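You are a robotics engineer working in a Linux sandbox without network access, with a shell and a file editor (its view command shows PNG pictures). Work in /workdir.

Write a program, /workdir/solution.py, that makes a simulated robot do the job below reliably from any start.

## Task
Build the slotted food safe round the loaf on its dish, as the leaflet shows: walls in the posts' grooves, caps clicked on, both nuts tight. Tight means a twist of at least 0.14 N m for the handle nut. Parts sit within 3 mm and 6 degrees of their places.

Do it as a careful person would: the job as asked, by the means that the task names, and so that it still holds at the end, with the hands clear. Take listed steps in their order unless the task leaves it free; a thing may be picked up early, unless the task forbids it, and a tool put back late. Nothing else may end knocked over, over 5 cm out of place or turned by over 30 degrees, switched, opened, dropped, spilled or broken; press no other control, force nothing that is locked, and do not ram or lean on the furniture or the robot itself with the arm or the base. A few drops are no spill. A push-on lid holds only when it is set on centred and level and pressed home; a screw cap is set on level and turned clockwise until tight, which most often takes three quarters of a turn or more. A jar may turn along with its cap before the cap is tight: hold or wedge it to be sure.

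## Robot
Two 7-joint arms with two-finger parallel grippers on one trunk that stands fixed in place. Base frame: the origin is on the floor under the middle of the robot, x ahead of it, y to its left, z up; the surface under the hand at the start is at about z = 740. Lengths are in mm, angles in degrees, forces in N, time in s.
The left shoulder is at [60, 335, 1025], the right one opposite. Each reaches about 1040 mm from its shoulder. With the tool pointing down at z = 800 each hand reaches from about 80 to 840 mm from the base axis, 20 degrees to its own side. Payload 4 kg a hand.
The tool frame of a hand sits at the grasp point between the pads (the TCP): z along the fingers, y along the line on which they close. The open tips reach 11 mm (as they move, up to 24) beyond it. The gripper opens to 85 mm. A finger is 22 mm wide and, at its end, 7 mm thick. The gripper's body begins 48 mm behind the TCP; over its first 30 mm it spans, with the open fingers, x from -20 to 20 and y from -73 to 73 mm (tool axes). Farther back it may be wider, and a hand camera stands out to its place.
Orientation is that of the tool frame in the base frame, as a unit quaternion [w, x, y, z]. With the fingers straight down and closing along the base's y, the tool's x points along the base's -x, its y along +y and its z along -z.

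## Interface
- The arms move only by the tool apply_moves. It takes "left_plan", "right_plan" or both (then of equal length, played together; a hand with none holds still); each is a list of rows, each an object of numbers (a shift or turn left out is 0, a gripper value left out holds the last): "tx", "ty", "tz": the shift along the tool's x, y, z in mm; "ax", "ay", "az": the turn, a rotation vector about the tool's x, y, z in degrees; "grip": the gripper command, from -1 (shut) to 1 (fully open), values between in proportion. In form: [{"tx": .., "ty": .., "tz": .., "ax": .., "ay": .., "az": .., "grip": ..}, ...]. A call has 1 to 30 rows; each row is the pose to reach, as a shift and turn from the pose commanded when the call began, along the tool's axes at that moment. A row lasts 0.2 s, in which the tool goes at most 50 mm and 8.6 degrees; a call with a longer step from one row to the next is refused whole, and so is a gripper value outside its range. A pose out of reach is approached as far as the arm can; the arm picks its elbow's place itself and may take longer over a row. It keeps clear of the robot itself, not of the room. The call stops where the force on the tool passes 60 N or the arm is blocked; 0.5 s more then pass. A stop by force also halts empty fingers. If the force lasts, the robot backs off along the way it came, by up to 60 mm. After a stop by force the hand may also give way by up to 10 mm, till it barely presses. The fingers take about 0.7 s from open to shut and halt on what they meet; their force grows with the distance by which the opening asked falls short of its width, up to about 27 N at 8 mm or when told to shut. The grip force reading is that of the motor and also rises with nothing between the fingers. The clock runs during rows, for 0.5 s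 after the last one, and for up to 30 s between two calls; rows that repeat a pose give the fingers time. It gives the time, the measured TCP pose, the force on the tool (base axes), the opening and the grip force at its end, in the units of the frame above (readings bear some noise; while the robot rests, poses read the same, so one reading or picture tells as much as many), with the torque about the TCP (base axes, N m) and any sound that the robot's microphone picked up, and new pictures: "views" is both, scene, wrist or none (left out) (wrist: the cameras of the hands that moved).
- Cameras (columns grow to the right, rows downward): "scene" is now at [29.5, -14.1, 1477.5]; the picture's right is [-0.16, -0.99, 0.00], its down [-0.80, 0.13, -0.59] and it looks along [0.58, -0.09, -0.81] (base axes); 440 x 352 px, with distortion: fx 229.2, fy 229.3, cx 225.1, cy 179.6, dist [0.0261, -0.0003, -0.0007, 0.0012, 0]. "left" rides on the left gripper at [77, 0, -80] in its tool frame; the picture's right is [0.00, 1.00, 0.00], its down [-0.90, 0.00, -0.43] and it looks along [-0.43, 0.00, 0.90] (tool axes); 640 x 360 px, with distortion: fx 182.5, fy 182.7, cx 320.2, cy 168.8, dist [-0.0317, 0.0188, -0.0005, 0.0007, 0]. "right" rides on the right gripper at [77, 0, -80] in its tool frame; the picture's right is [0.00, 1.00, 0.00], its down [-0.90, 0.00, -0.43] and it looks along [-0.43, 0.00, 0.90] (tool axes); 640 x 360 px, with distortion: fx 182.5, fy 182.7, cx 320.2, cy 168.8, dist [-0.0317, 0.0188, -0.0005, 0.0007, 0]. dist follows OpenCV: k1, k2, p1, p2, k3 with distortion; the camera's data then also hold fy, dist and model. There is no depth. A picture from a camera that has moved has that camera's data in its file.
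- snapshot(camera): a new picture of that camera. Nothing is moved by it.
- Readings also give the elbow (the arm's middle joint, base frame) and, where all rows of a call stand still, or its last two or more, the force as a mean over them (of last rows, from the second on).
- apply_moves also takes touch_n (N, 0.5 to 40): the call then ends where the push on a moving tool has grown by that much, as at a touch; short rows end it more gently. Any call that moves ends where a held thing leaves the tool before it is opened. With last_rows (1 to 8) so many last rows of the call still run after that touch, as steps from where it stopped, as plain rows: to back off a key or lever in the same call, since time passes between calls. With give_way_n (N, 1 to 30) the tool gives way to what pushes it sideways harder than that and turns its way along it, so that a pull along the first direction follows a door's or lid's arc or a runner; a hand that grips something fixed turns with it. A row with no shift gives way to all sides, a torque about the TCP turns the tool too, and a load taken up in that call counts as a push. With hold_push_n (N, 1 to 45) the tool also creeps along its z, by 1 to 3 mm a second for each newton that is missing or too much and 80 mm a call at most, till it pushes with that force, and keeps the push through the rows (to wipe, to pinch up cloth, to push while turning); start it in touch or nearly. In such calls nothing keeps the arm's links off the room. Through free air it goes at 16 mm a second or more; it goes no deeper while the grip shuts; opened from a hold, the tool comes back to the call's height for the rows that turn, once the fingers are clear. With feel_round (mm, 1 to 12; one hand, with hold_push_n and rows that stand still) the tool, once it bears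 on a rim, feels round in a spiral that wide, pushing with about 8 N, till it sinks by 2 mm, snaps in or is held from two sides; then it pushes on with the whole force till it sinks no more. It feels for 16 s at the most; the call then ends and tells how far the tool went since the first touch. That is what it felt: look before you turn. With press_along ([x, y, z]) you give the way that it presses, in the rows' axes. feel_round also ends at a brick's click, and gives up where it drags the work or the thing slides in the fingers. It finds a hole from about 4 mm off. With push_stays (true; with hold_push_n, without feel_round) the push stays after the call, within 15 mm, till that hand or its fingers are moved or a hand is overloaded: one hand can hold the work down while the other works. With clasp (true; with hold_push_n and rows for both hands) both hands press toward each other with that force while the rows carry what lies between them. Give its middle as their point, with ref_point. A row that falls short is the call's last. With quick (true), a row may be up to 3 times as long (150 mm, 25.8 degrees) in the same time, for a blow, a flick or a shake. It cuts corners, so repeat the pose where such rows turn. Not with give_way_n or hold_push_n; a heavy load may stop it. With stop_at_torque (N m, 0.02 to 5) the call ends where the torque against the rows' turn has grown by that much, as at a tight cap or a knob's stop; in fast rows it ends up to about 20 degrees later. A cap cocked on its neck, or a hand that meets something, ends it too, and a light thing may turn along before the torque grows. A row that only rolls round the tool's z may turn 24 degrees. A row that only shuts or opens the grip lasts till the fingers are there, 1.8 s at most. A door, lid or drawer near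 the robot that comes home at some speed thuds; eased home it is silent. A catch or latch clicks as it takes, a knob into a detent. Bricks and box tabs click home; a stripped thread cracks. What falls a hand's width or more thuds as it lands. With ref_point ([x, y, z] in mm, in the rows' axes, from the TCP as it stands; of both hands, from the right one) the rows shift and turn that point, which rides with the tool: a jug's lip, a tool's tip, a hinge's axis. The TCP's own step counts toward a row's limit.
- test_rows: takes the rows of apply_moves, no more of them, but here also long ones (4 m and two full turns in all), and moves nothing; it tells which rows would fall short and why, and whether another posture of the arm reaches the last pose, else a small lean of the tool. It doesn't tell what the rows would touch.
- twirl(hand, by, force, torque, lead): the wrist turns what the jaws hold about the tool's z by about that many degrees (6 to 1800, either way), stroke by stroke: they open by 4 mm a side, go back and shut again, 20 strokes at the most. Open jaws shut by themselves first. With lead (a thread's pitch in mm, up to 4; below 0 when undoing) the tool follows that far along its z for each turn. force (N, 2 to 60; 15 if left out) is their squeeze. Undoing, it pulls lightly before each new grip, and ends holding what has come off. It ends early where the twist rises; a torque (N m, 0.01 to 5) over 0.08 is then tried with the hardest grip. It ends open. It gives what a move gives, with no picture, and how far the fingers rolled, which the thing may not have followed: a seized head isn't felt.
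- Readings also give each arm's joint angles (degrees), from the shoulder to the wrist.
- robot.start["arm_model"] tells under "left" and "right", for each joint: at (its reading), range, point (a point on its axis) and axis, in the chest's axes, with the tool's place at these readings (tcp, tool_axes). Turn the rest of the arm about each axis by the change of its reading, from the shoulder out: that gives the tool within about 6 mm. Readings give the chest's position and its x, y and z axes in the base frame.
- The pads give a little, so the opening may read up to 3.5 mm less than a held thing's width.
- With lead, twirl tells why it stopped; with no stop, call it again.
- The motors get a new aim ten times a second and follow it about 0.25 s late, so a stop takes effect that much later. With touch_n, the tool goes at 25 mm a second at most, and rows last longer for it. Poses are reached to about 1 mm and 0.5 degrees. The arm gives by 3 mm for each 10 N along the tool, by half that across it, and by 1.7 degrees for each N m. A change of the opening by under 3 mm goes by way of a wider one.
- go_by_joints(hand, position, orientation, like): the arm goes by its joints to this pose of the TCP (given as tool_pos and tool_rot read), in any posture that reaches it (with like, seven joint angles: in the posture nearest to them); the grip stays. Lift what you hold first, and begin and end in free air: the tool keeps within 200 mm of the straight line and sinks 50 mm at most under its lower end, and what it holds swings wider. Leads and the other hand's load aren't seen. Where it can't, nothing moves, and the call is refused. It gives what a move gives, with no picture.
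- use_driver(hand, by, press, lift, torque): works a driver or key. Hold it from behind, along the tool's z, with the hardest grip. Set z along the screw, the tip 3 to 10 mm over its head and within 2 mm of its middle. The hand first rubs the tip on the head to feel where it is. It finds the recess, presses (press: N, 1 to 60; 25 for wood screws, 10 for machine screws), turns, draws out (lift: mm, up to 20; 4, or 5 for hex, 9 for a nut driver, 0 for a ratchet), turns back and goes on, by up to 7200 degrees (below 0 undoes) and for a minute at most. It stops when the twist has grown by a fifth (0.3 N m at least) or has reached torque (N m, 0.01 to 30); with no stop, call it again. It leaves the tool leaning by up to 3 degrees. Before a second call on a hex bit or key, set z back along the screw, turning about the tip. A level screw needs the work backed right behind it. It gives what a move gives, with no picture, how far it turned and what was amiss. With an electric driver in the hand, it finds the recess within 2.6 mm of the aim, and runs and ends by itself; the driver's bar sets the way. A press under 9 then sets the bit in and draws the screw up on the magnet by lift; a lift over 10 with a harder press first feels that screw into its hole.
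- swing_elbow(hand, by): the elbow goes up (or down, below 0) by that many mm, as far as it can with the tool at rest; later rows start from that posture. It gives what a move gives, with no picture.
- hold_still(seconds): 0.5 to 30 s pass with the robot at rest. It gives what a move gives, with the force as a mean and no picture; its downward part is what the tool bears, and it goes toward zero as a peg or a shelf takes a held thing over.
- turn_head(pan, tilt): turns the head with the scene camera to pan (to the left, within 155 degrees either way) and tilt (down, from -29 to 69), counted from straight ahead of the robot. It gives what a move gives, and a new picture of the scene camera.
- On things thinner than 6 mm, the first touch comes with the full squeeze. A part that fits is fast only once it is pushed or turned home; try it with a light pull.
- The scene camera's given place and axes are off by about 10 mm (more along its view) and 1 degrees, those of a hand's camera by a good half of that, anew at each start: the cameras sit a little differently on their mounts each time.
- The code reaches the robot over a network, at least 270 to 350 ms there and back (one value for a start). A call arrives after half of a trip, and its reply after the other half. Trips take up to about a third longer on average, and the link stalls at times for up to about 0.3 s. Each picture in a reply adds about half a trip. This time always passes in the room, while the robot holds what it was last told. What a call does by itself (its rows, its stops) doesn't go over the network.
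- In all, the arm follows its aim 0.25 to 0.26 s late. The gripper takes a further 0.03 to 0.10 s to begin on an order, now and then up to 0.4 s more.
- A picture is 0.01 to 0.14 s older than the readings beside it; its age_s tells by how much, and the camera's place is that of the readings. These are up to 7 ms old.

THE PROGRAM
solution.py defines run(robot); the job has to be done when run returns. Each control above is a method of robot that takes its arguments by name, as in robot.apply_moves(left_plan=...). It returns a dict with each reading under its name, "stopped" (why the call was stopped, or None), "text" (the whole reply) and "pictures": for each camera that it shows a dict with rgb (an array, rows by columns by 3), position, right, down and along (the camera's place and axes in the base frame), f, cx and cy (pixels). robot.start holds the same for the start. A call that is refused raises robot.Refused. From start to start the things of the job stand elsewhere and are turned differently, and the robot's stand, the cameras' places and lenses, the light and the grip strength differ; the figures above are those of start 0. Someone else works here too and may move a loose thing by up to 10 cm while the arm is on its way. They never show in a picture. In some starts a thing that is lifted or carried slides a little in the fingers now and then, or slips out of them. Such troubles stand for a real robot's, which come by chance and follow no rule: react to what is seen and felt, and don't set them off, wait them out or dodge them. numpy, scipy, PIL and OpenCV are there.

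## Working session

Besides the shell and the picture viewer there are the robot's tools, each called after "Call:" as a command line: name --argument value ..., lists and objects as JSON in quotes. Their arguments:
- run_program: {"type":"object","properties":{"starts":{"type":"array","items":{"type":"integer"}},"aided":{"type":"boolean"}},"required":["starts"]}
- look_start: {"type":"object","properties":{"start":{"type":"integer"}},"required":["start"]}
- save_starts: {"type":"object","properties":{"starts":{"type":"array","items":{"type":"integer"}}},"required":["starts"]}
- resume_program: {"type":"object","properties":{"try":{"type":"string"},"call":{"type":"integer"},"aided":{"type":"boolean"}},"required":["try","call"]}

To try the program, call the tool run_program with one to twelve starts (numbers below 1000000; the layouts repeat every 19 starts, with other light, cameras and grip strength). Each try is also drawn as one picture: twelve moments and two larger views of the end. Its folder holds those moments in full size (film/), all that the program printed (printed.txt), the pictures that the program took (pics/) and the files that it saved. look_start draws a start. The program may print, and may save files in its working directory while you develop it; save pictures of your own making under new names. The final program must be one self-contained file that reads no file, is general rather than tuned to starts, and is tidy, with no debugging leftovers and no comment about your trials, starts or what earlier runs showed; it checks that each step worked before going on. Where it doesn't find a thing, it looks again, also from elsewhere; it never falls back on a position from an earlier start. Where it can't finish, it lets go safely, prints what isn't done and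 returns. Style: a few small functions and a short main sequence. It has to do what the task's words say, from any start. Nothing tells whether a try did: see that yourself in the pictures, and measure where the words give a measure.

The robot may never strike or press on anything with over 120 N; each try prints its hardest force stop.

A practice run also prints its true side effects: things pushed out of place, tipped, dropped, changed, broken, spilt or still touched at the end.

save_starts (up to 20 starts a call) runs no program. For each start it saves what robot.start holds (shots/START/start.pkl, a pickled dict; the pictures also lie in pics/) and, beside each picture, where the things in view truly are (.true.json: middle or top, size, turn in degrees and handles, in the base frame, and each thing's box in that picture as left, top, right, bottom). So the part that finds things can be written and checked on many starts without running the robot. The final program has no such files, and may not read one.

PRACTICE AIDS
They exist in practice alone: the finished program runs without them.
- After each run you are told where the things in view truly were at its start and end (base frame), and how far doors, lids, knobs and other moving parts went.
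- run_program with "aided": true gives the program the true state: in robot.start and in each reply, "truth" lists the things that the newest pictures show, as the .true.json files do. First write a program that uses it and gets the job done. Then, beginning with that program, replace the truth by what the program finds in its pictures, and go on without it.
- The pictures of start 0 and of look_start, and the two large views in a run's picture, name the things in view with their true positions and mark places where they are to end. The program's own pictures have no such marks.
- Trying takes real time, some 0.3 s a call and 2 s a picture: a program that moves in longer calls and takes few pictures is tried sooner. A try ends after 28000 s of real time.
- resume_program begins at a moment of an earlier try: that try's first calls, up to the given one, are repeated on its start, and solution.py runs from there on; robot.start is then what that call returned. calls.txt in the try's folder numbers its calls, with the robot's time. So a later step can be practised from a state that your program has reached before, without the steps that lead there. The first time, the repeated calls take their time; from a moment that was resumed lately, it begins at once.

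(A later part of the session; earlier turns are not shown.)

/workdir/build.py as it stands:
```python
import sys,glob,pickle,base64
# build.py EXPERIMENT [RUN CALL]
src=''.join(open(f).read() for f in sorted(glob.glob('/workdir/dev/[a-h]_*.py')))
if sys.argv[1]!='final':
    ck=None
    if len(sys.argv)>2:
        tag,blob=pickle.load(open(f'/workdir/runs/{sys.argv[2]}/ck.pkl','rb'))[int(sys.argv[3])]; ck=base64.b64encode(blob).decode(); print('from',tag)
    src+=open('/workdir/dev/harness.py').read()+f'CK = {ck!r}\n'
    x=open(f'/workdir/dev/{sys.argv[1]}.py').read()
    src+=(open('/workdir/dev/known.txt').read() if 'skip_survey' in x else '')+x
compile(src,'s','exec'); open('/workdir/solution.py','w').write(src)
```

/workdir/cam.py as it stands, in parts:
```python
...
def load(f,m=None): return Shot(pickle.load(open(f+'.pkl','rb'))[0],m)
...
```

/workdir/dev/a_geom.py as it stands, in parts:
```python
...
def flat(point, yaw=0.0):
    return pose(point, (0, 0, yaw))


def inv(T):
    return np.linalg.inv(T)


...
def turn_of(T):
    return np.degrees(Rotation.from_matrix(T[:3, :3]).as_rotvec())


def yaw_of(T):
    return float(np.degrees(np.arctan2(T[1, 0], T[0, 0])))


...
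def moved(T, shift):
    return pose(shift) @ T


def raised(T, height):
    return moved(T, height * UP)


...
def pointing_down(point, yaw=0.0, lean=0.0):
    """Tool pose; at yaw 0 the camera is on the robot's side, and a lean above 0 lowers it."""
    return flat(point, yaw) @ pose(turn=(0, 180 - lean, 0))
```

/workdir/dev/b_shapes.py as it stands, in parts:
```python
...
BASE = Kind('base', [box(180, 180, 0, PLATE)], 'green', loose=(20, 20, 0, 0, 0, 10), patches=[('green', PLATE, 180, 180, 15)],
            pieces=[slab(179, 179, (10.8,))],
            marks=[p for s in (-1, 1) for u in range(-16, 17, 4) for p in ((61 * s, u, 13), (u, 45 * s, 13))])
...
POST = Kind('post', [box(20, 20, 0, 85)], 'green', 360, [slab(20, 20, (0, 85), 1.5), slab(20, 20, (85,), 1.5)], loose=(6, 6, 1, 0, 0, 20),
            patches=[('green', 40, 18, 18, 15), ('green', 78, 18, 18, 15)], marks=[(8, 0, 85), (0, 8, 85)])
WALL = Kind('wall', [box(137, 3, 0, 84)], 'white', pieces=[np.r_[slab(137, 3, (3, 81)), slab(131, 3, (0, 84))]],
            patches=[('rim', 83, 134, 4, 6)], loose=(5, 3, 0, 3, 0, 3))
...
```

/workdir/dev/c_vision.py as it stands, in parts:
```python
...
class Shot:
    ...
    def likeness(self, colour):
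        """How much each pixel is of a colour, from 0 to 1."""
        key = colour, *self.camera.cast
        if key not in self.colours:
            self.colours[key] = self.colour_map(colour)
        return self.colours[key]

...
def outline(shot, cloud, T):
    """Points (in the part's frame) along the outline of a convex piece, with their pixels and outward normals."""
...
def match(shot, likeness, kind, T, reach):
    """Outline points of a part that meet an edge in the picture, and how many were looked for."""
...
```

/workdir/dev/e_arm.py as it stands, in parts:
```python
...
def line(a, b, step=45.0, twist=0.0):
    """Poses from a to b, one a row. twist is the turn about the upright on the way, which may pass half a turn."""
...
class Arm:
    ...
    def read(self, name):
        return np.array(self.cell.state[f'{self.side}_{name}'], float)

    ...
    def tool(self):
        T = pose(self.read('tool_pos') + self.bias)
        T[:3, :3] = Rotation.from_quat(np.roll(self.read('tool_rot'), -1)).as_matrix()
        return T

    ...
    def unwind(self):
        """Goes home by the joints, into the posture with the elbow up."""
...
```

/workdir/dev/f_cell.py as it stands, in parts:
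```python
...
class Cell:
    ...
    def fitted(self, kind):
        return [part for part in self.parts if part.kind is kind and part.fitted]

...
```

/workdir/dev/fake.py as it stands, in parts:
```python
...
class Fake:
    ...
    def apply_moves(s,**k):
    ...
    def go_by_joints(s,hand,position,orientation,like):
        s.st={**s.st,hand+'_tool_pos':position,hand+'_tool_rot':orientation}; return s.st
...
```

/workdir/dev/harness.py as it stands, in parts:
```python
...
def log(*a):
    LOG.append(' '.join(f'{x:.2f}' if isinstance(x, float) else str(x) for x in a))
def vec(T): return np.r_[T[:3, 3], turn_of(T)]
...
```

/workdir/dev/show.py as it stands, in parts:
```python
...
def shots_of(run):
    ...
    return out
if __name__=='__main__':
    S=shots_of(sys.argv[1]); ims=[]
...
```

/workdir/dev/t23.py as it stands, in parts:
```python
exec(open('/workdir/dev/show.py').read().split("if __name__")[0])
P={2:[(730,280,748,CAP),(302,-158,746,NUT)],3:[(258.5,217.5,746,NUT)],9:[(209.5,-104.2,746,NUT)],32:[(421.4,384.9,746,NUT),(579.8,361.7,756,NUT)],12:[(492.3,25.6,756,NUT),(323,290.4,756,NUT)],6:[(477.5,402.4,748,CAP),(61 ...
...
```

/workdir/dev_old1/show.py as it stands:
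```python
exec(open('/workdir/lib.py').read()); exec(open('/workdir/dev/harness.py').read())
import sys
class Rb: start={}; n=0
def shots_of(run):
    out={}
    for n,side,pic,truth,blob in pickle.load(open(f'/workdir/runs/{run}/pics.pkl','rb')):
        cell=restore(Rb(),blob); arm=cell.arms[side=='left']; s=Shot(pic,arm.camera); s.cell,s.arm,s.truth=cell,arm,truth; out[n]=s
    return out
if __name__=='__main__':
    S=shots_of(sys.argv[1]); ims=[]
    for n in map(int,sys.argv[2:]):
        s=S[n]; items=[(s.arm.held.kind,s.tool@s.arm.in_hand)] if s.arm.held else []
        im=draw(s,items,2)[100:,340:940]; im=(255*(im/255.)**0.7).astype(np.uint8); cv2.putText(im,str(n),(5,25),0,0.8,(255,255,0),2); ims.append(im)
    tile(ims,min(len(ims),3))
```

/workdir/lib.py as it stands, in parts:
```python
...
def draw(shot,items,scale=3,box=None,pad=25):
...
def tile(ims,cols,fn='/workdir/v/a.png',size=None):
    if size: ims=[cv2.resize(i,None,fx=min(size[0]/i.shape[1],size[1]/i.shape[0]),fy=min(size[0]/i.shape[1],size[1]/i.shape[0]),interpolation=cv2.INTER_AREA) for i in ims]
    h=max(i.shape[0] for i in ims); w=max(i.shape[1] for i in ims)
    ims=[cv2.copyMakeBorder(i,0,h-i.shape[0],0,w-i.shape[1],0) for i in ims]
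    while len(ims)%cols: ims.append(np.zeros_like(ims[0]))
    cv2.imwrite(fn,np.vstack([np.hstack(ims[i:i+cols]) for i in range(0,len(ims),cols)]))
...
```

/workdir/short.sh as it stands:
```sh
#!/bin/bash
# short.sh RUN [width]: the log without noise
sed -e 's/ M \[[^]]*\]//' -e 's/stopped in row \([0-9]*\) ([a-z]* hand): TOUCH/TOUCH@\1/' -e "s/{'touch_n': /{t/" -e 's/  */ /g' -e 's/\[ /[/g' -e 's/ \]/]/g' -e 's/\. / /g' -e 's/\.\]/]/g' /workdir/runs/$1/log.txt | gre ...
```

View /workdir/runs/016_start120/film.png

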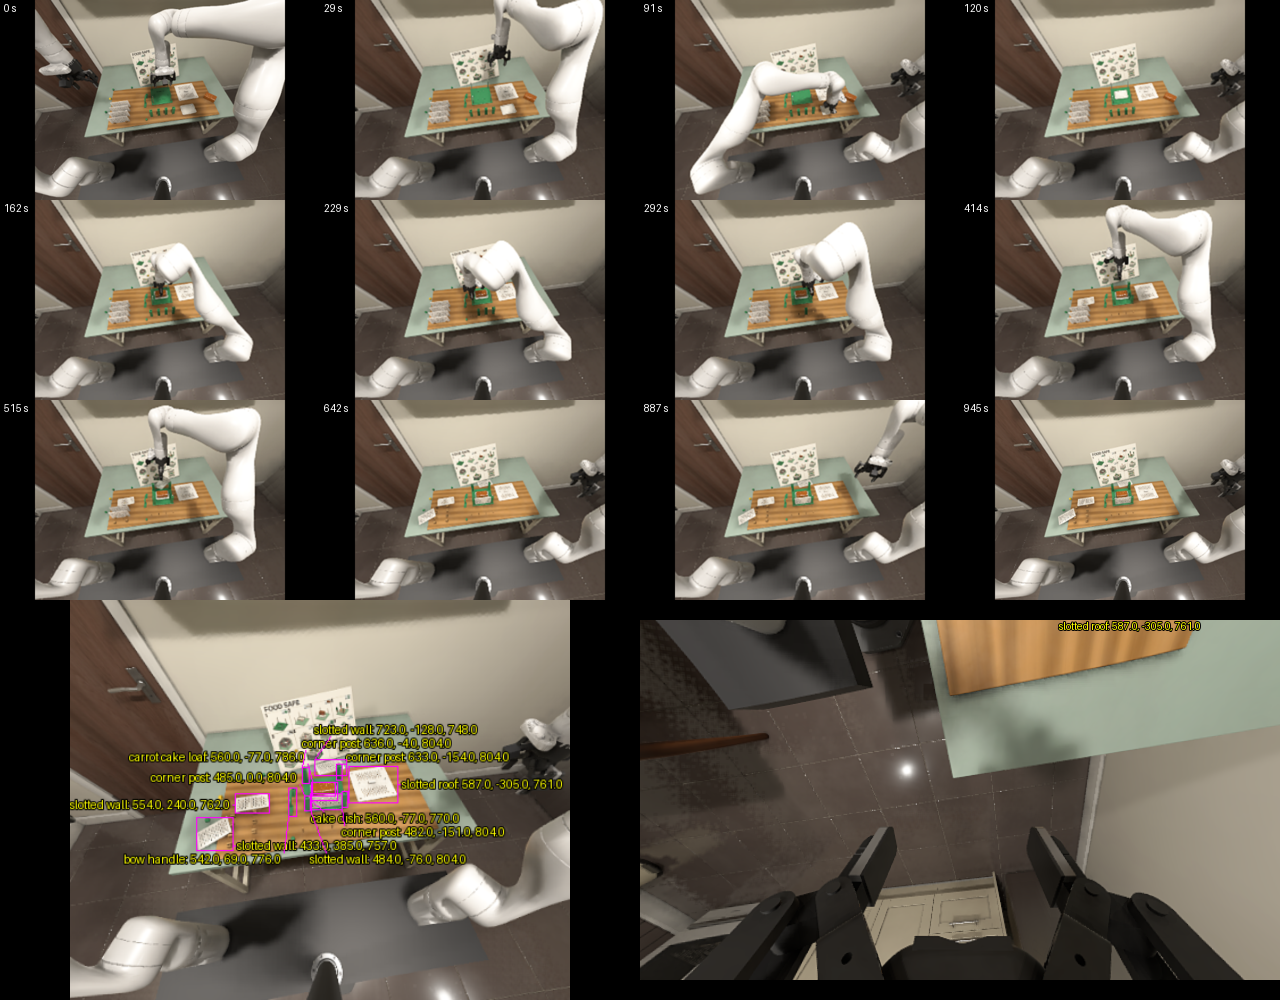

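```bash
cd /workdir && ./short.sh 016_start120 330 | awk '/^SIGHT wall/{c++} c==1{print}' | head -24; echo ......; ./short.sh 016_start120 330 | awk '/^SIGHT wall/{c++} c==2{print}' | head -19;  echo ......; ./short.sh 016_start120 200 | awk '/^SIGHT wall/{c++} c>=3{print}' | grep -E "^(TAKE|HEIGHT|!!| VS|SET)" | head -24
```

```text
SIGHT wall left 0.31 [502.3 269.7 750.1]
#133 t329 apply r 24 [328.2 -601.8 1028.1] F [0.3 -0.9 0] op 32.90 0.10 
#134 t333 apply l 17 [503.3 271.1 877.7] F [0.8 -1 0.5] op 16.20 0.00 
 fit wall share 0.93 105 shift [0.6 0.4 -0] turn [0 -0.3 0.1] at [502.9 270.1 750.1] yaw 90.03
 VS wall [0.6 0.1 0 0 2.3 3] base None
TAKE wall left 0.00 grip 0.00 [502.9 270.1 750.1] tilt 2.31 lean 2.31 -> [0 75 12 0 0 -0] lean 0.00
#136 t336 apply l 5 [508.2 270.4 879.4] F [0 -0.3 -0.1] op 16.20 0.10 
#137 t339 apply l 11 {t6} [507.3 269.4 836.3] F [0.6 -0.4 -0.1] op 16.20 0.20 
#138 t340 apply l 1 [506.5 269.7 836.5] F [-1.3 -0.2 1.4] op 3.30 18.30 
#139 t342 apply l 3 [508.2 269.2 875.2] F [0.4 1.2 -1] op 2.80 18.00 
#140 t346 apply l 15 [496.4 -69.2 961.6] F [-0.1 -0.5 -1.4] op 2.80 17.80 
 fit wall share 0.84 104 shift [-0.8 -0.1 -0.1] turn [-0 0.5 0] at [495.5 -69.1 874.9] yaw 89.63
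 fit base share 0.99 138 shift [-0 -0.4 0] turn [0 0 0.1] at [572.9 -71.7 750] yaw 89.62
#142 t349 apply l 7 {t6} [497.1 -72.6 939.7] F [1 -0.2 0.8] op 2.80 17.80 
 VS wall [-0.2 0.1 3.9 -0.4 0.6 1] base None
 off [-0.8 -1.06]
#143 t350 apply l 28 {t6} [498.2 -72.4 937] F [0.1 -0.5 0.5] op 2.80 17.80 TOUCH@5
#144 t357 apply l 3 {'hold_push_n': 10, 'feel_round': 3, 'press_along': [-0.0041769147443290085, 0.01557541101501229, 0.9998699715237637]} [504.2 -68 931.2] F [-0.2 0.3 -0.3] op 2.80 18.00 stopped in row 3 (left hand): it sank and bears again, or is held from two sides; the commanded pose is now the measured one the left tool we
 TEXT left joints allow a turn about the tool's z of: [150.0, -250.0] | the left tool went since the first touch: [5.3, 4.2, -5.9] | stopped in row 3 (left hand): it sank and bears again, or is held from two sides; the commanded pose is now the measured one
#145 t359 apply l 24 {t6} [504.7 -67.4 929.8] F [0 0.9 -0.6] op 2.80 17.90 TOUCH@3
HEIGHT 81.20 off [6.8 4.14]
#146 t360 apply l 3 [498.1 -72.6 948.8] F [0.3 0.4 -0.4] op 2.80 18.10 
 fit wall share 0.88 104 shift [-0.8 -0.4 -0] turn [-0.9 0.4 -0.2] at [497.5 -72.3 861.9] yaw 89.45
 fit base share 0.71 189 shift [-0.7 1.2 0] turn [0 0 -0.6] at [572.2 -70.5 750] yaw 89.02
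......
SIGHT wall right 0.33 [371.2 269.8 750]
#171 t431 apply r 18 [372.8 268.2 877.5] F [0.5 0 -0.6] op 15.90 0.00 
 fit wall share 0.84 105 shift [-0.1 -0.4 -0] turn [-0 0.1 0.6] at [371.1 269.4 750] yaw 90.56
 VS wall [1.7 -0.6 0 0.6 0 3] base None
TAKE wall right 0.21 grip 0.20 [370.7 269.4 750] tilt 0.00 lean 10.00 -> [0 -75 12 0 0 180] lean 10.00
#173 t434 apply r 6 [366.8 265.7 880] F [0.4 -0.3 0.2] op 15.90 0.10 
#174 t437 apply r 11 {t6} [371.4 269.5 833] F [0 -0.4 0.3] op 15.90 0.10 
#175 t439 apply r 1 [369.2 270.5 834] F [-2.3 -1.5 1.7] op 2.90 18.30 
#176 t440 apply r 3 [369.9 269.5 872.6] F [1 -0.3 0] op 2.90 18.00 
#177 t445 apply r 17 [640.5 -77.7 960.6] F [-0.9 0.5 -0.5] op 2.90 18.10 
 fit wall share 0.99 98 shift [-0.1 1.7 0.2] turn [0.3 0 -0.1] at [641.2 -77.3 876.6] yaw -90.12
 fit base share 0.64 162 shift [1.5 -0.3 0] turn [0 0 0.1] at [566.4 -76.5 750] yaw 90.00
 fit base share 0.71 163 shift [1.9 -0.2 0] turn [0 0 0.3] at [566.8 -76.3 750] yaw 90.25
#179 t448 apply r 7 {t6} [639.7 -74.8 935.3] F [0.3 -0.4 0.4] op 2.90 17.40 
 VS wall [0.2 0.5 0.6 -0.1 0.3 0] base [2.4 -0.5 0 0 0 0]
 off [-1.28 1.79]
#180 t450 apply r 27 {t6} [641.7 -76.6 931.2] F [-0.4 0.8 0.4] op 2.90 18.00 TOUCH@5
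#181 t458 apply r 3 {'hold_push_n': 10, 'feel_round': 3, 'press_along': [-0.1662117936648112, -0.0, 0.9860900768422357]} [640 -68.3 908.7] F [-0.1 0.8 1.6] op 3.30 17.70 stopped in row 3 (right hand): it sank and bears again, or is held from two sides; the commanded pose is now the measured one the right tool went since the firs
 TEXT right joints allow a turn about the tool's z of: [260.0, -130.0] | the right tool went since the first touch: [-1.5, 8.7, -21.7] | stopped in row 3 (right hand): it sank and bears again, or is held from two sides; the commanded pose is now the measured one
......
!! TROUBLE in sight the wall is not where it was seen
 VS wall [0.5 -0 0 -0.1 2.6 3] base None
TAKE wall left 0.03 grip 0.00 [457.6 269.9 750.1] tilt 2.56 lean 2.56 -> [0 75 12 0 0 0] lean 0.00
 VS wall [0.1 -0.6 0.4 -0.2 0.6 0] base None
HEIGHT -0.23 off [-2.37 2.53]
 VS wall [1.6 -0.7 0 -0.4 0 0] base None
 VS wall [0.4 0.3 0 0.1 2.9 3] base None
TAKE wall left 0.25 grip 0.00 [412.2 270.3 750.1] tilt 2.89 lean 2.89 -> [75 0 12 0 0 90] lean 0.00
 VS wall [0.3 -0.4 -0.1 -0.2 0.4 1] base None
HEIGHT 65.07 off [7.68 -1.18]
 VS wall [5.7 -1.1 -2.4 0.3 1.3 14] base None
HEIGHT 52.12 off [1.9 1.49]
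 VS wall [8.9 -1.2 -5.6 1.3 2.2 28] base None
HEIGHT 45.20 off [4.33 1.86]
!! TROUBLE in put the wall does not go in
SET_DOWN [412.2 270.3 750.1]
!! TROUBLE in sight the wall is not where it was seen
!! TROUBLE in bring a wall is nowhere to be seen
!! TROUBLE in sight the wall is not where it was seen
!! TROUBLE in bring a wall is nowhere to be seen
```

```bash
cd /workdir && cat > dev/t24.py <<'E'
exec(open('/workdir/dev/show.py').read().split("if __name__")[0])
S=shots_of(sys.argv[1]); ims=[]
for n,s in S.items():
    if s.arm.held and s.arm.held.kind is WALL:
        print(n,s.arm.side,'tool',s.tool[:3,3].round(1),round(yaw_of(s.tool),2),'base',s.cell.base[:2,3].round(1),round(yaw_of(s.cell.base),2),'|',*[f"{t['name'][-4:]} {t['centre']} {t['yaw']:.0f}/{t['tilt']:.0f};".replace('.0','') for t in s.truth if t['name'][-4:] in('post','base','dish') or t['name'][-4:]=='wall' and t['centre'][2]>850])
        im=draw(s,[(WALL,s.tool@s.arm.in_hand),(BASE,s.cell.base)]+[(POST,p.at) for p in s.cell.fitted(POST)],2); cv2.putText(im,str(n),(5,25),0,0.8,(255,255,0),2); ims.append(im[:,200:1080])
tile([ims[i] for i in map(int,sys.argv[2:])],2,size=(700,700))
E
python3 dev/t24.py 016_start120 0 3 6 7
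```

```text
141 left tool [496.3 -69.3 961.7] -90.39 base [572.9 -71.2] 89.55 | dish [573, -71, 770] -90/0; post [498, 4, 804] -90/0; post [647, -146, 804] 90/0; post [648, 3, 804] -180/0; post [497, -146, 804] 0/0; wall [496, -69, 913] -90/1;
147 left tool [498.3 -72.9 948.7] -90.32 base [572.9 -71.7] 89.62 | dish [572, -69, 770] -91/0; post [498, 8, 804] -91/0; post [644, -146, 804] 89/0; post [648, 3, 804] 179/0; post [494, -143, 804] 2/0; wall [499, -75, 901] -90/7;
153 left tool [497.6 -70.8 948.7] -90.9 base [572.2 -70.5] 89.02 | dish [571, -71, 770] -90/0; post [495, 4, 804] -82/0; post [644, -146, 804] 90/0; post [646, 3, 804] -180/0; post [494, -146, 804] 0/0; wall [498, -80, 905] -91/23;
178 right tool [641.1 -77.9 960.6] 89.98 base [564.9 -76.1] 89.92 | dish [565, -76, 770] -90/0; post [489, -1, 804] -82/0; post [639, -151, 804] 90/0; post [639, -2, 804] -180/0; post [489, -152, 804] 0/0; wall [641, -78, 918] -90/0; base [564, -76, 805] -90/0;
184 right tool [640.5 -75.2 946.5] 90.04 base [566.4 -76.5] 90.0 | dish [566, -79, 770] -91/0; post [492, -2, 804] -84/0; post [639, -156, 804] 88/0; post [642, -6, 804] 179/0; post [488, -152, 804] -2/0; wall [640, -81, 908] -90/16; base [565, -79, 805] -91/0;
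190 right tool [640.5 -80.2 946.9] 89.15 base [565.7 -78.2] 89.42 | dish [564, -79, 770] -92/0; post [492, -1, 804] -85/0; post [636, -158, 804] 87/0; post [642, -8, 804] 177/0; post [485, -152, 804] -3/0; wall [640, -89, 912] -91/28; base [564, -80, 805] -93/0;
219 left tool [490.8 -71.  961.8] -93.16 base [564.9 -80.4] 86.93 | dish [564, -80, 770] -93/0; post [493, -1, 804] -86/0; post [635, -160, 804] 86/0; post [643, -10, 804] -175/0; post [485, -152, 804] -4/0; wall [490, -71, 917] -93/0;
233 left tool [571.2  -5.5 959.9] -3.22 base [564.4 -80.2] 86.56 | dish [564, -79, 770] -93/0; post [493, 0, 804] -94/0; post [634, -159, 804] 86/0; post [643, -9, 804] -176/0; post [484, -150, 804] -6/0; wall [571, -5, 919] -3/1;
239 left tool [569.4  -3.8 944.6] -3.28 base [564.2 -79.9] 86.56 | dish [562, -78, 770] -92/0; post [489, 0, 804] -93/0; post [633, -157, 804] 87/0; post [640, -7, 804] -174/0; post [483, -150, 804] -5/0; wall [564, -3, 906] -3/14;
245 left tool [563.5  -4.1 945.3] -3.69 base [561.9 -78.8] 86.95 | dish [560, -77, 770] -91/0; post [486, 0, 804] -91/0; post [633, -154, 804] 88/0; post [636, -4, 804] -173/0; post [482, -150, 804] -4/0; wall [555, -3, 910] -4/28;
```

View /workdir/v/a.png

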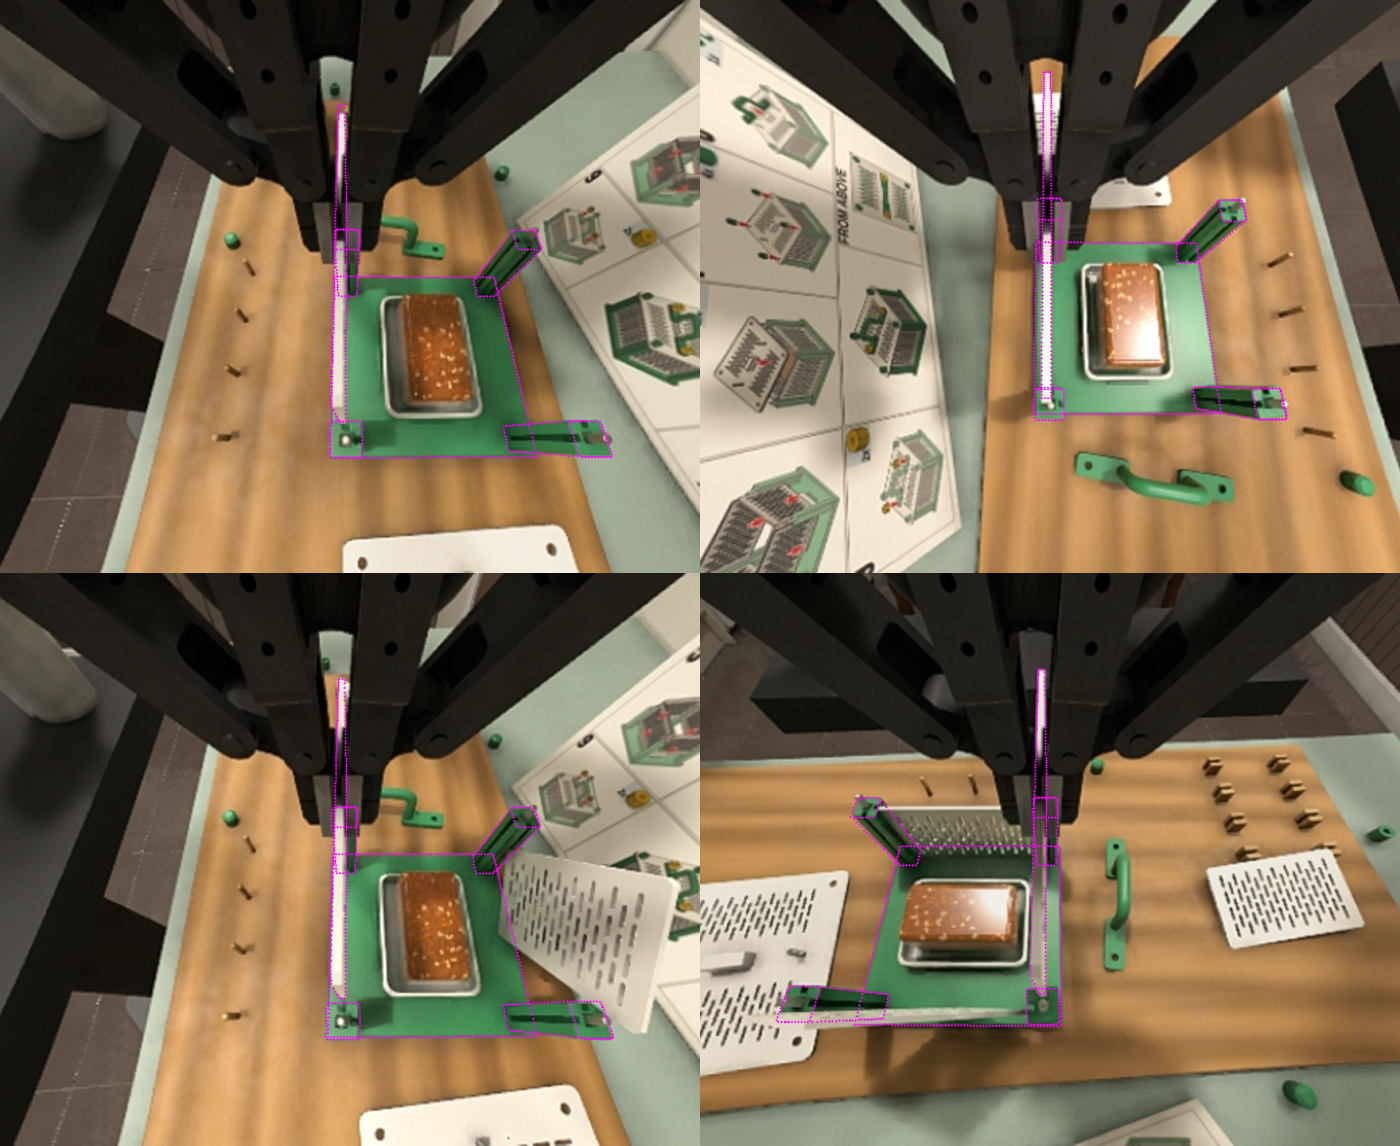

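```bash
cd /workdir && ./short.sh 016_start120 150 | awk '/^TAKE loaf/{c++} c==1{print}' | grep -E "fit loaf" | head -3; ./short.sh 016_start120 130 | awk '/^TAKE (post|wall)/{c++} c<5||c==7||c==8{print}' | grep -E "TOUCH|feel|off|^TAKE (post|wall)" | tail -n +5| cut -c1-100 | grep -v -E "^ TEXT" | head -40; cat > /tmp/q.py <<'E'
exec(open('/workdir/dev/show.py').read().split("if __name__")[0])
S=shots_of('016_start120'); s=S[178]; T=flat((564.2,-76.4,750),89.9)
im=cv2.resize(s.rgb.astype(np.uint8)[...,::-1],None,fx=6,fy=6,interpolation=cv2.INTER_CUBIC)
for u in outline(s,BASE.pieces[0],T)[1]: cv2.circle(im,tuple(np.round((u+.5)*6-.5).astype(int)),1,(255,0,255),-1)
(p,uv,nn),c=match(s,s.likeness('green'),BASE,s.cell.base,3)
for u in uv: cv2.circle(im,tuple(np.round((u+.5)*6-.5).astype(int)),2,(255,255,0),-1)
lo=uv.min(0).astype(int)-12; hi=uv.max(0).astype(int)+12
cv2.imwrite('v/a.png',im[lo[1]*6:hi[1]*6,lo[0]*6:hi[0]*6][::-1,::-1])
E
python3 /tmp/q.py
```

```text
 fit loaf share 0.52 362 shift [-0.1 -2.7 -2.2] turn [-1 0 -0.3] at [571.1 -73.4 874.2] yaw 90.15
 fit loaf share 0.58 383 shift [0.2 -0.5 -4.6] turn [0.1 -0.1 -0.1] at [571.3 -71.2 871.8] yaw 90.38
 fit loaf share 0.60 359 shift [-0 0.9 -1] turn [0.4 -0 0] at [571.8 -71.7 790.9] yaw 89.67
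 off [-1.05 -1.69]
 off [0.61 0.13]
#61 t162 apply r 14 {t6} [571.8 -67.5 808.2] F [0.6 0.2 0.5] op 52.00 12.70 TOUCH@12
HEIGHT 1.51 off [-0.59 1.63]
#74 t188 apply r 14 {t6} [572.9 -69.2 803] F [0.1 0 -0.3] op 52.10 13.30 TOUCH@13
TAKE post right 0.27 grip 0.00 [387.6 30.1 750] tilt 0.00 lean 0.00 -> [75 75 12 0 0 180] lean 0.00
 off [-0.71 -0.23]
#89 t219 apply r 30 {t6} [496.9 8.3 940.5] F [-0.3 -0.2 -0.1] op 19.80 22.50 TOUCH@5
#90 t229 apply r 3 {'hold_push_n': 10, 'feel_round': 3, 'press_along': [0.004233197995032595, -0.007
#91 t232 apply r 11 {t6} [496.1 5.6 841.5] F [0.5 -0.3 -0.2] op 19.80 22.80 TOUCH@10
HEIGHT -0.31 off [-1.21 -1.13]
TAKE post right 0.32 grip 0.00 [387.6 -27.7 750] tilt 0.00 lean 0.00 -> [-75 -75 12 0 0 -0] lean 0.0
 off [-0.18 -0.36]
#103 t261 apply r 30 {t6} [647.5 -145.3 840.3] F [-0.3 -0.1 1.3] op 19.90 22.80 TOUCH@30
HEIGHT -0.42 off [-0.08 -1.26]
TAKE post right 0.41 grip 0.20 [387.7 -144.1 750] tilt 0.00 lean 10.00 -> [-75 75 12 -0 -0 -90] lean
 off [0.49 -0.51]
#116 t290 apply r 30 {t6} [496.7 -144.3 843] F [-0.1 -0.5 -0.2] op 20.00 23.20 TOUCH@30
HEIGHT 1.10 off [-1.41 -0.31]
TAKE post right 0.81 grip 0.20 [387.7 -86 750] tilt 0.00 lean 10.00 -> [75 -75 12 0 0 90] lean 10.00
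 off [0.91 0.07]
#129 t319 apply r 30 {t6} [645.7 3.2 840] F [0.8 -0.4 0.2] op 19.90 23.00 TOUCH@30
HEIGHT -0.31 off [0.91 -0.73]
TAKE wall left 0.03 grip 0.00 [457.6 269.9 750.1] tilt 2.56 lean 2.56 -> [0 75 12 0 0 0] lean 0.00
 off [-0.87 -3.17]
#221 t553 apply l 26 {t6} [491.1 -75.9 933.2] F [-0.9 -0.4 -0.5] op 2.60 17.80 TOUCH@5
#222 t565 apply l 3 {'hold_push_n': 10, 'feel_round': 3, 'press_along': [0.000312288242047409, 0.011
#223 t567 apply l 7 {t6} [487.7 -73.7 848.1] F [0.1 0.3 1.1] op 2.60 18.40 TOUCH@6
HEIGHT -0.23 off [-2.37 2.53]
TAKE wall left 0.25 grip 0.00 [412.2 270.3 750.1] tilt 2.89 lean 2.89 -> [75 0 12 0 0 90] lean 0.00
 off [-0.82 0.92]
#235 t590 apply l 26 {t6} [569.2 -4.7 929] F [0.3 0 -0.9] op 2.70 17.90 TOUCH@6
#236 t596 apply l 3 {'hold_push_n': 10, 'feel_round': 3, 'press_along': [0.005827326484159705, -0.00
#237 t597 apply l 20 {t6} [576.6 -5.8 910] F [0.7 -1 -1] op 2.70 18.10 TOUCH@3
HEIGHT 65.07 off [7.68 -1.18]
 off [0.3 -1.41]
#241 t604 apply l 27 {t6} [564.4 -3.2 926.5] F [0.8 0.1 1] op 2.70 18.30 TOUCH@7
#242 t609 apply l 3 {'hold_push_n': 10, 'feel_round': 3, 'press_along': [-0.015998574701553112, 0.00
#243 t610 apply l 18 {t6} [566.6 -1.9 897.1] F [-1.3 1.4 -0.1] op 3.30 17.80 TOUCH@3
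HEIGHT 52.12 off [1.9 1.49]
```

View /workdir/v/a.png

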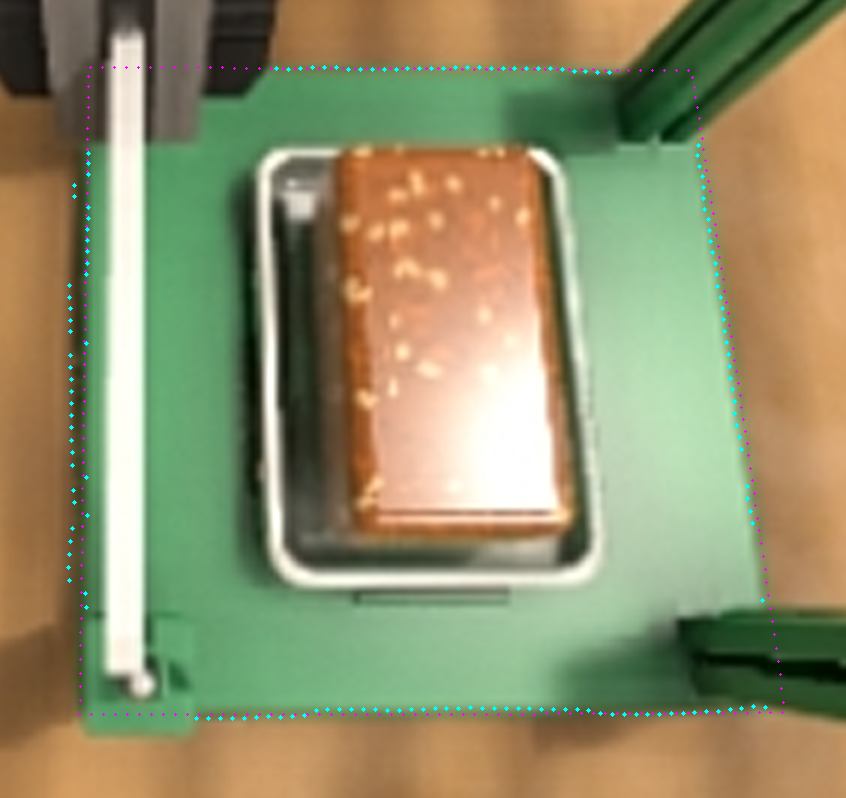

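```bash
cd /workdir && ls runs/016_start120 | head; sed -n '140,146p' runs/016_start120/calls.txt | cut -c1-300; ./short.sh 016_start120 150 | awk '/^TAKE wall/{c++} c==3{print}' | head -12; python3 - <<'E'
import pickle
st=pickle.load(open('/workdir/shots/0/start.pkl','rb')); print([k for k in st])
E
```

```text
calls.txt
ck.pkl
film
film.png
log.txt
pics
pics.pkl
printed.txt
solution.py
140 345.6 s apply_moves
141 346.0 s snapshot
142 348.6 s apply_moves
143 350.5 s apply_moves
144 357.2 s apply_moves
145 358.6 s apply_moves
146 360.1 s apply_moves
TAKE wall left 0.03 grip 0.00 [457.6 269.9 750.1] tilt 2.56 lean 2.56 -> [0 75 12 0 0 0] lean 0.00
#214 t538 apply l 5 [459.9 271.1 876.3] F [0 0.6 -0.6] op 16.00 0.00 
#215 t541 apply l 10 {t6} [462.9 271 835.9] F [-0.9 0.4 0.5] op 16.00 0.10 
#216 t542 apply l 1 [462 271 836.3] F [-2.8 0.3 0.7] op 3.30 18.40 
#217 t544 apply l 3 [463.5 268.7 877.4] F [0.2 0.7 -0.3] op 2.60 18.00 
#218 t548 apply l 15 [490.6 -70.5 961.7] F [0.1 -0.1 0.1] op 2.60 17.60 
 fit wall share 0.90 105 shift [-1 0.1 -0] turn [-0.2 0.5 -0] at [489.6 -71.7 875.4] yaw 86.83
 fit base share 0.98 98 shift [-0.1 -0.7 0] turn [0 0 -0.1] at [564.8 -81.2 750] yaw 86.82
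#220 t551 apply l 7 {t6} [489.2 -79.4 935.7] F [-0.5 0.1 -0.5] op 2.60 17.50 
 VS wall [0.1 -0.6 0.4 -0.2 0.6 0] base None
 off [-0.87 -3.17]
#221 t553 apply l 26 {t6} [491.1 -75.9 933.2] F [-0.9 -0.4 -0.5] op 2.60 17.80 TOUCH@5
['stopped', 'text', 'time_s', 'left_tool_pos', 'left_tool_rot', 'left_force', 'left_wrist_torque', 'left_opening', 'left_grasp_force', 'left_joint angles', 'left_elbow', 'right_tool_pos', 'right_tool_rot', 'right_force', 'right_wrist_torque', 'right_opening', 'right_grasp_force', 'right_joint angles', 'right_elbow', 'chest position', 'chest axes', 'head pan, tilt', 'pictures', 'arm_model']
```

```bash
cd /workdir && cat > dev/x6.py <<'E'
def experiment(cell):
    for arm in cell.arms[::-1]: arm.unwind()
    arm=cell.arms[1]; R=cell.robot
    A,B=pointing_down((463,268,960),90),pointing_down((490,-76,960),87)
    cell.state=R.go_by_joints(hand='left',position=A[:3,3].tolist(),orientation=np.roll(Rotation.from_matrix(A[:3,:3]).as_quat(),1).tolist(),like=arm.read('joint angles').tolist())
    C=[A]
    def go(poses,tag,**o):
        steps=[inv(C[0])@T for T in poses]
        cell.state=R.apply_moves(left_plan=[dict(zip(('tx','ty','tz','ax','ay','az'),map(float,vec(T)))) for T in steps],**o); C[0]=poses[-1]
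        log('E',tag,(arm.tool-C[0])[:3,3].round(1),turn_of(arm.tool@inv(C[0])).round(2),cell.state['stopped'] or '')
    go([A],'start')
    for k,(step,rep) in enumerate(((45,3),(45,3),(45,3),(45,3),(45,0),(45,0),(25,3),(25,3))):
        G=B if k%2==0 else A
        ps=line(C[0],G,step)
        if rep==0: ps=ps[:-1]+line(ps[-2],G,12)+[G]
        go(ps+[G]*rep,f'travel {step} {rep}')
        if k in (0,1): go([G],'  still'); go([G]*5,'  still5')
        G2=moved(G,(1,-1,-24)); go(line(G,raised(G2,4),5)+[G2]*2,'  down',**({'touch_n':6} if k%4<2 else {}))
        go([raised(G2,-h) for h in (2,4,6,8)],'  lower',touch_n=6)
        go([raised(G2,-h) for h in (10,12)],'  lower',touch_n=6)
    go([C[0]]*3,'push',hold_push_n=3,press_along=[0.17,0,0.98])
E
python3 build.py x6
```

```text
(no output)
```

Call:
run_program --starts '[120]' --aided true

```text
start 120: the program ran to its end; ended at 90 s after 41 calls; force stops 0; side effects: none; picture: runs/017_start120/film.png
truly, at the start (base frame, mm): cake dish middle [397.0, -270.0, 758.0], turned -86.0 degrees; carrot cake loaf middle [480.0, -486.0, 770.0], turned 47.0 degrees; corner post middle [387.0, 30.0, 792.0], turned -90.0 degrees; corner post middle [387.0, -28.0, 792.0], turned -180.0 degrees; corner post middle [387.0, -86.0, 792.0], turned 90.0 degrees; corner post middle [387.0, -144.0, 792.0], turned 0.0 degrees; slotted wall middle [369.0, 270.0, 792.0], turned -90.0 degrees; slotted wall middle [414.0, 270.0, 792.0], turned -90.0 degrees; slotted wall middle [459.0, 270.0, 792.0], turned -90.0 degrees; slotted wall middle [504.0, 270.0, 792.0], turned -90.0 degrees; slotted roof middle [587.0, -305.0, 761.0], turned -87.0 degrees; bow handle middle [542.0, 69.0, 776.0], turned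 -9.0 degrees; rod cap middle [721.0, 374.0, 748.0], turned 81.0 degrees; rod cap middle [721.0, 198.0, 748.0], turned 130.0 degrees; rod cap middle [477.0, 402.0, 748.0], turned 154.0 degrees; rod cap middle [358.0, 73.0, 758.0], turned -35.0 degrees
truly, at the end (base frame, mm): cake dish middle [397.0, -270.0, 758.0], turned -86.0 degrees; carrot cake loaf middle [480.0, -486.0, 770.0], turned 47.0 degrees; corner post middle [387.0, 30.0, 792.0], turned -90.0 degrees; corner post middle [387.0, -28.0, 792.0], turned -180.0 degrees; corner post middle [387.0, -86.0, 792.0], turned 90.0 degrees; corner post middle [387.0, -144.0, 792.0], turned 0.0 degrees; slotted wall middle [369.0, 270.0, 792.0], turned -90.0 degrees; slotted wall middle [414.0, 270.0, 792.0], turned -90.0 degrees; slotted wall middle [459.0, 270.0, 792.0], turned -90.0 degrees; slotted wall middle [504.0, 270.0, 792.0], turned -90.0 degrees; slotted roof middle [587.0, -305.0, 761.0], turned -87.0 degrees; bow handle middle [542.0, 69.0, 776.0], turned -9.0 degrees; rod cap middle [721.0, 374.0, 748.0], turned 81.0 degrees; rod cap middle [721.0, 198.0, 748.0], turned 130.0 degrees; rod cap middle [477.0, 402.0, 748.0], turned 154.0 degrees; rod cap middle [358.0, 73.0, 758.0], turned -35.0 degrees
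```

```bash
cd /workdir && grep -E "^E" runs/017_start120/log.txt | sed 's/  */ /g' | cut -c1-200; tail -4 runs/017_start120/log.txt | cut -c1-300
```

```text
E start [-0.3 -0.2 -0.2] [ 0.08 -0.24 0. ] 
E travel 45 3 [ 1. 0.8 -0.4] [-0.08 -0.08 0. ] 
E still [ 1.1 0.9 -0.2] [-0.08 -0.08 0. ] 
E still5 [ 1.1 0.9 -0.3] [-0.08 -0.08 0. ] 
E down [-1. 1.1 -0.3] [-0.08 -0.08 0. ] 
E lower [0.1 0.4 0. ] [-0.08 -0.08 0. ] 
E lower [1.1 0.4 0.1] [-0.08 -0.08 0. ] 
E travel 45 3 [-3.9 -1.6 -1.5] [-0.16 0. -0.08] 
E still [-3.9 -1.6 -1.6] [-0.16 0. -0.08] 
E still5 [-3.9 -1.6 -1.6] [-0.16 0. -0.08] 
E down [-0.7 0. -0.6] [-0.08 0.08 -0.08] 
E lower [-0.2 0.7 0.9] [-0.16 0. -0.08] 
E lower [-0.7 -0.5 -0.2] [-0.08 0.08 -0.08] 
E travel 45 3 [0.1 0.4 0.3] [0.08 0.08 0.25] 
E down [0.7 1.2 0.4] [0.08 0.08 0.25] 
E lower [ 0.8 -0.1 -1. ] [0.08 0.08 0.25] 
E lower [ 0.9 -0.3 -0.4] [0.08 0.08 0.25] 
E travel 45 3 [-1.6 0.4 -2.5] [ 0.08 -0.24 0. ] 
E down [-0.4 1.2 -0.4] [ 0.08 -0.24 0. ] 
E lower [-0.7 0.3 -0.5] [ 0.08 -0.08 0. ] 
E lower [-0.1 0. -0.2] [ 0.08 -0.24 0. ] 
E travel 45 0 [1.5 0.6 2.2] [-0.08 0.08 0.08] 
E down [ 0.5 -0.1 1.1] [-0.08 0.08 0.08] 
E lower [ 0.5 0.3 -0.2] [-0.08 0.08 0.08] 
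E lower [0.6 0.2 0.4] [-0.08 0.08 0.08] 
E travel 45 0 [-2.1 -0.4 0.3] [-0.08 0.08 -0.16] 
E down [0.3 0.2 0.7] [-0.08 0.08 -0.16] 
E lower [ 1.4 -0.7 0.4] [-0.08 0.08 -0.16] 
E lower [ 0.4 -0.6 -0.3] [-0.08 0.24 -0.16] 
E travel 25 3 [1. 0.7 0.3] [ 0.16 -0. 0.08] 
E down [-0.9 0.2 -0.8] [ 0.16 -0. 0.08] 
E lower [ 0.9 -0.8 -0.5] [ 0.16 -0. 0.08] 
E lower [0.2 1.1 0. ] [ 0.16 -0. 0.08] 
E travel 25 3 [3.6 0.4 1.3] [ 0.08 0.08 -0.08] 
E down [ 1. -0.4 -1.1] [ 0.24 0.24 -0.08] 
E lower [-0.3 -0.4 -0.9] [ 0.08 0.24 -0.08] 
E lower [ 0.7 0.7 -1.1] [ 0.08 0.24 -0.08] 
E push [ 1.4 -0.5 -5. ] [ 0.08 0.24 -0.08] 
E   lower [ 0.7  0.7 -1.1] [ 0.08  0.24 -0.08] 
#41 t90 apply l 3 {'hold_push_n': 3, 'press_along': [0.17, 0, 0.98]} [465.4 266.5 919. ] F [0.6 0.6 0.3] M [0.01 0.04 0.01] op 85.00 0.10 
E push [ 1.4 -0.5 -5. ] [ 0.08  0.24 -0.08] 
== CK 41 end wall 74 cpu 0
```

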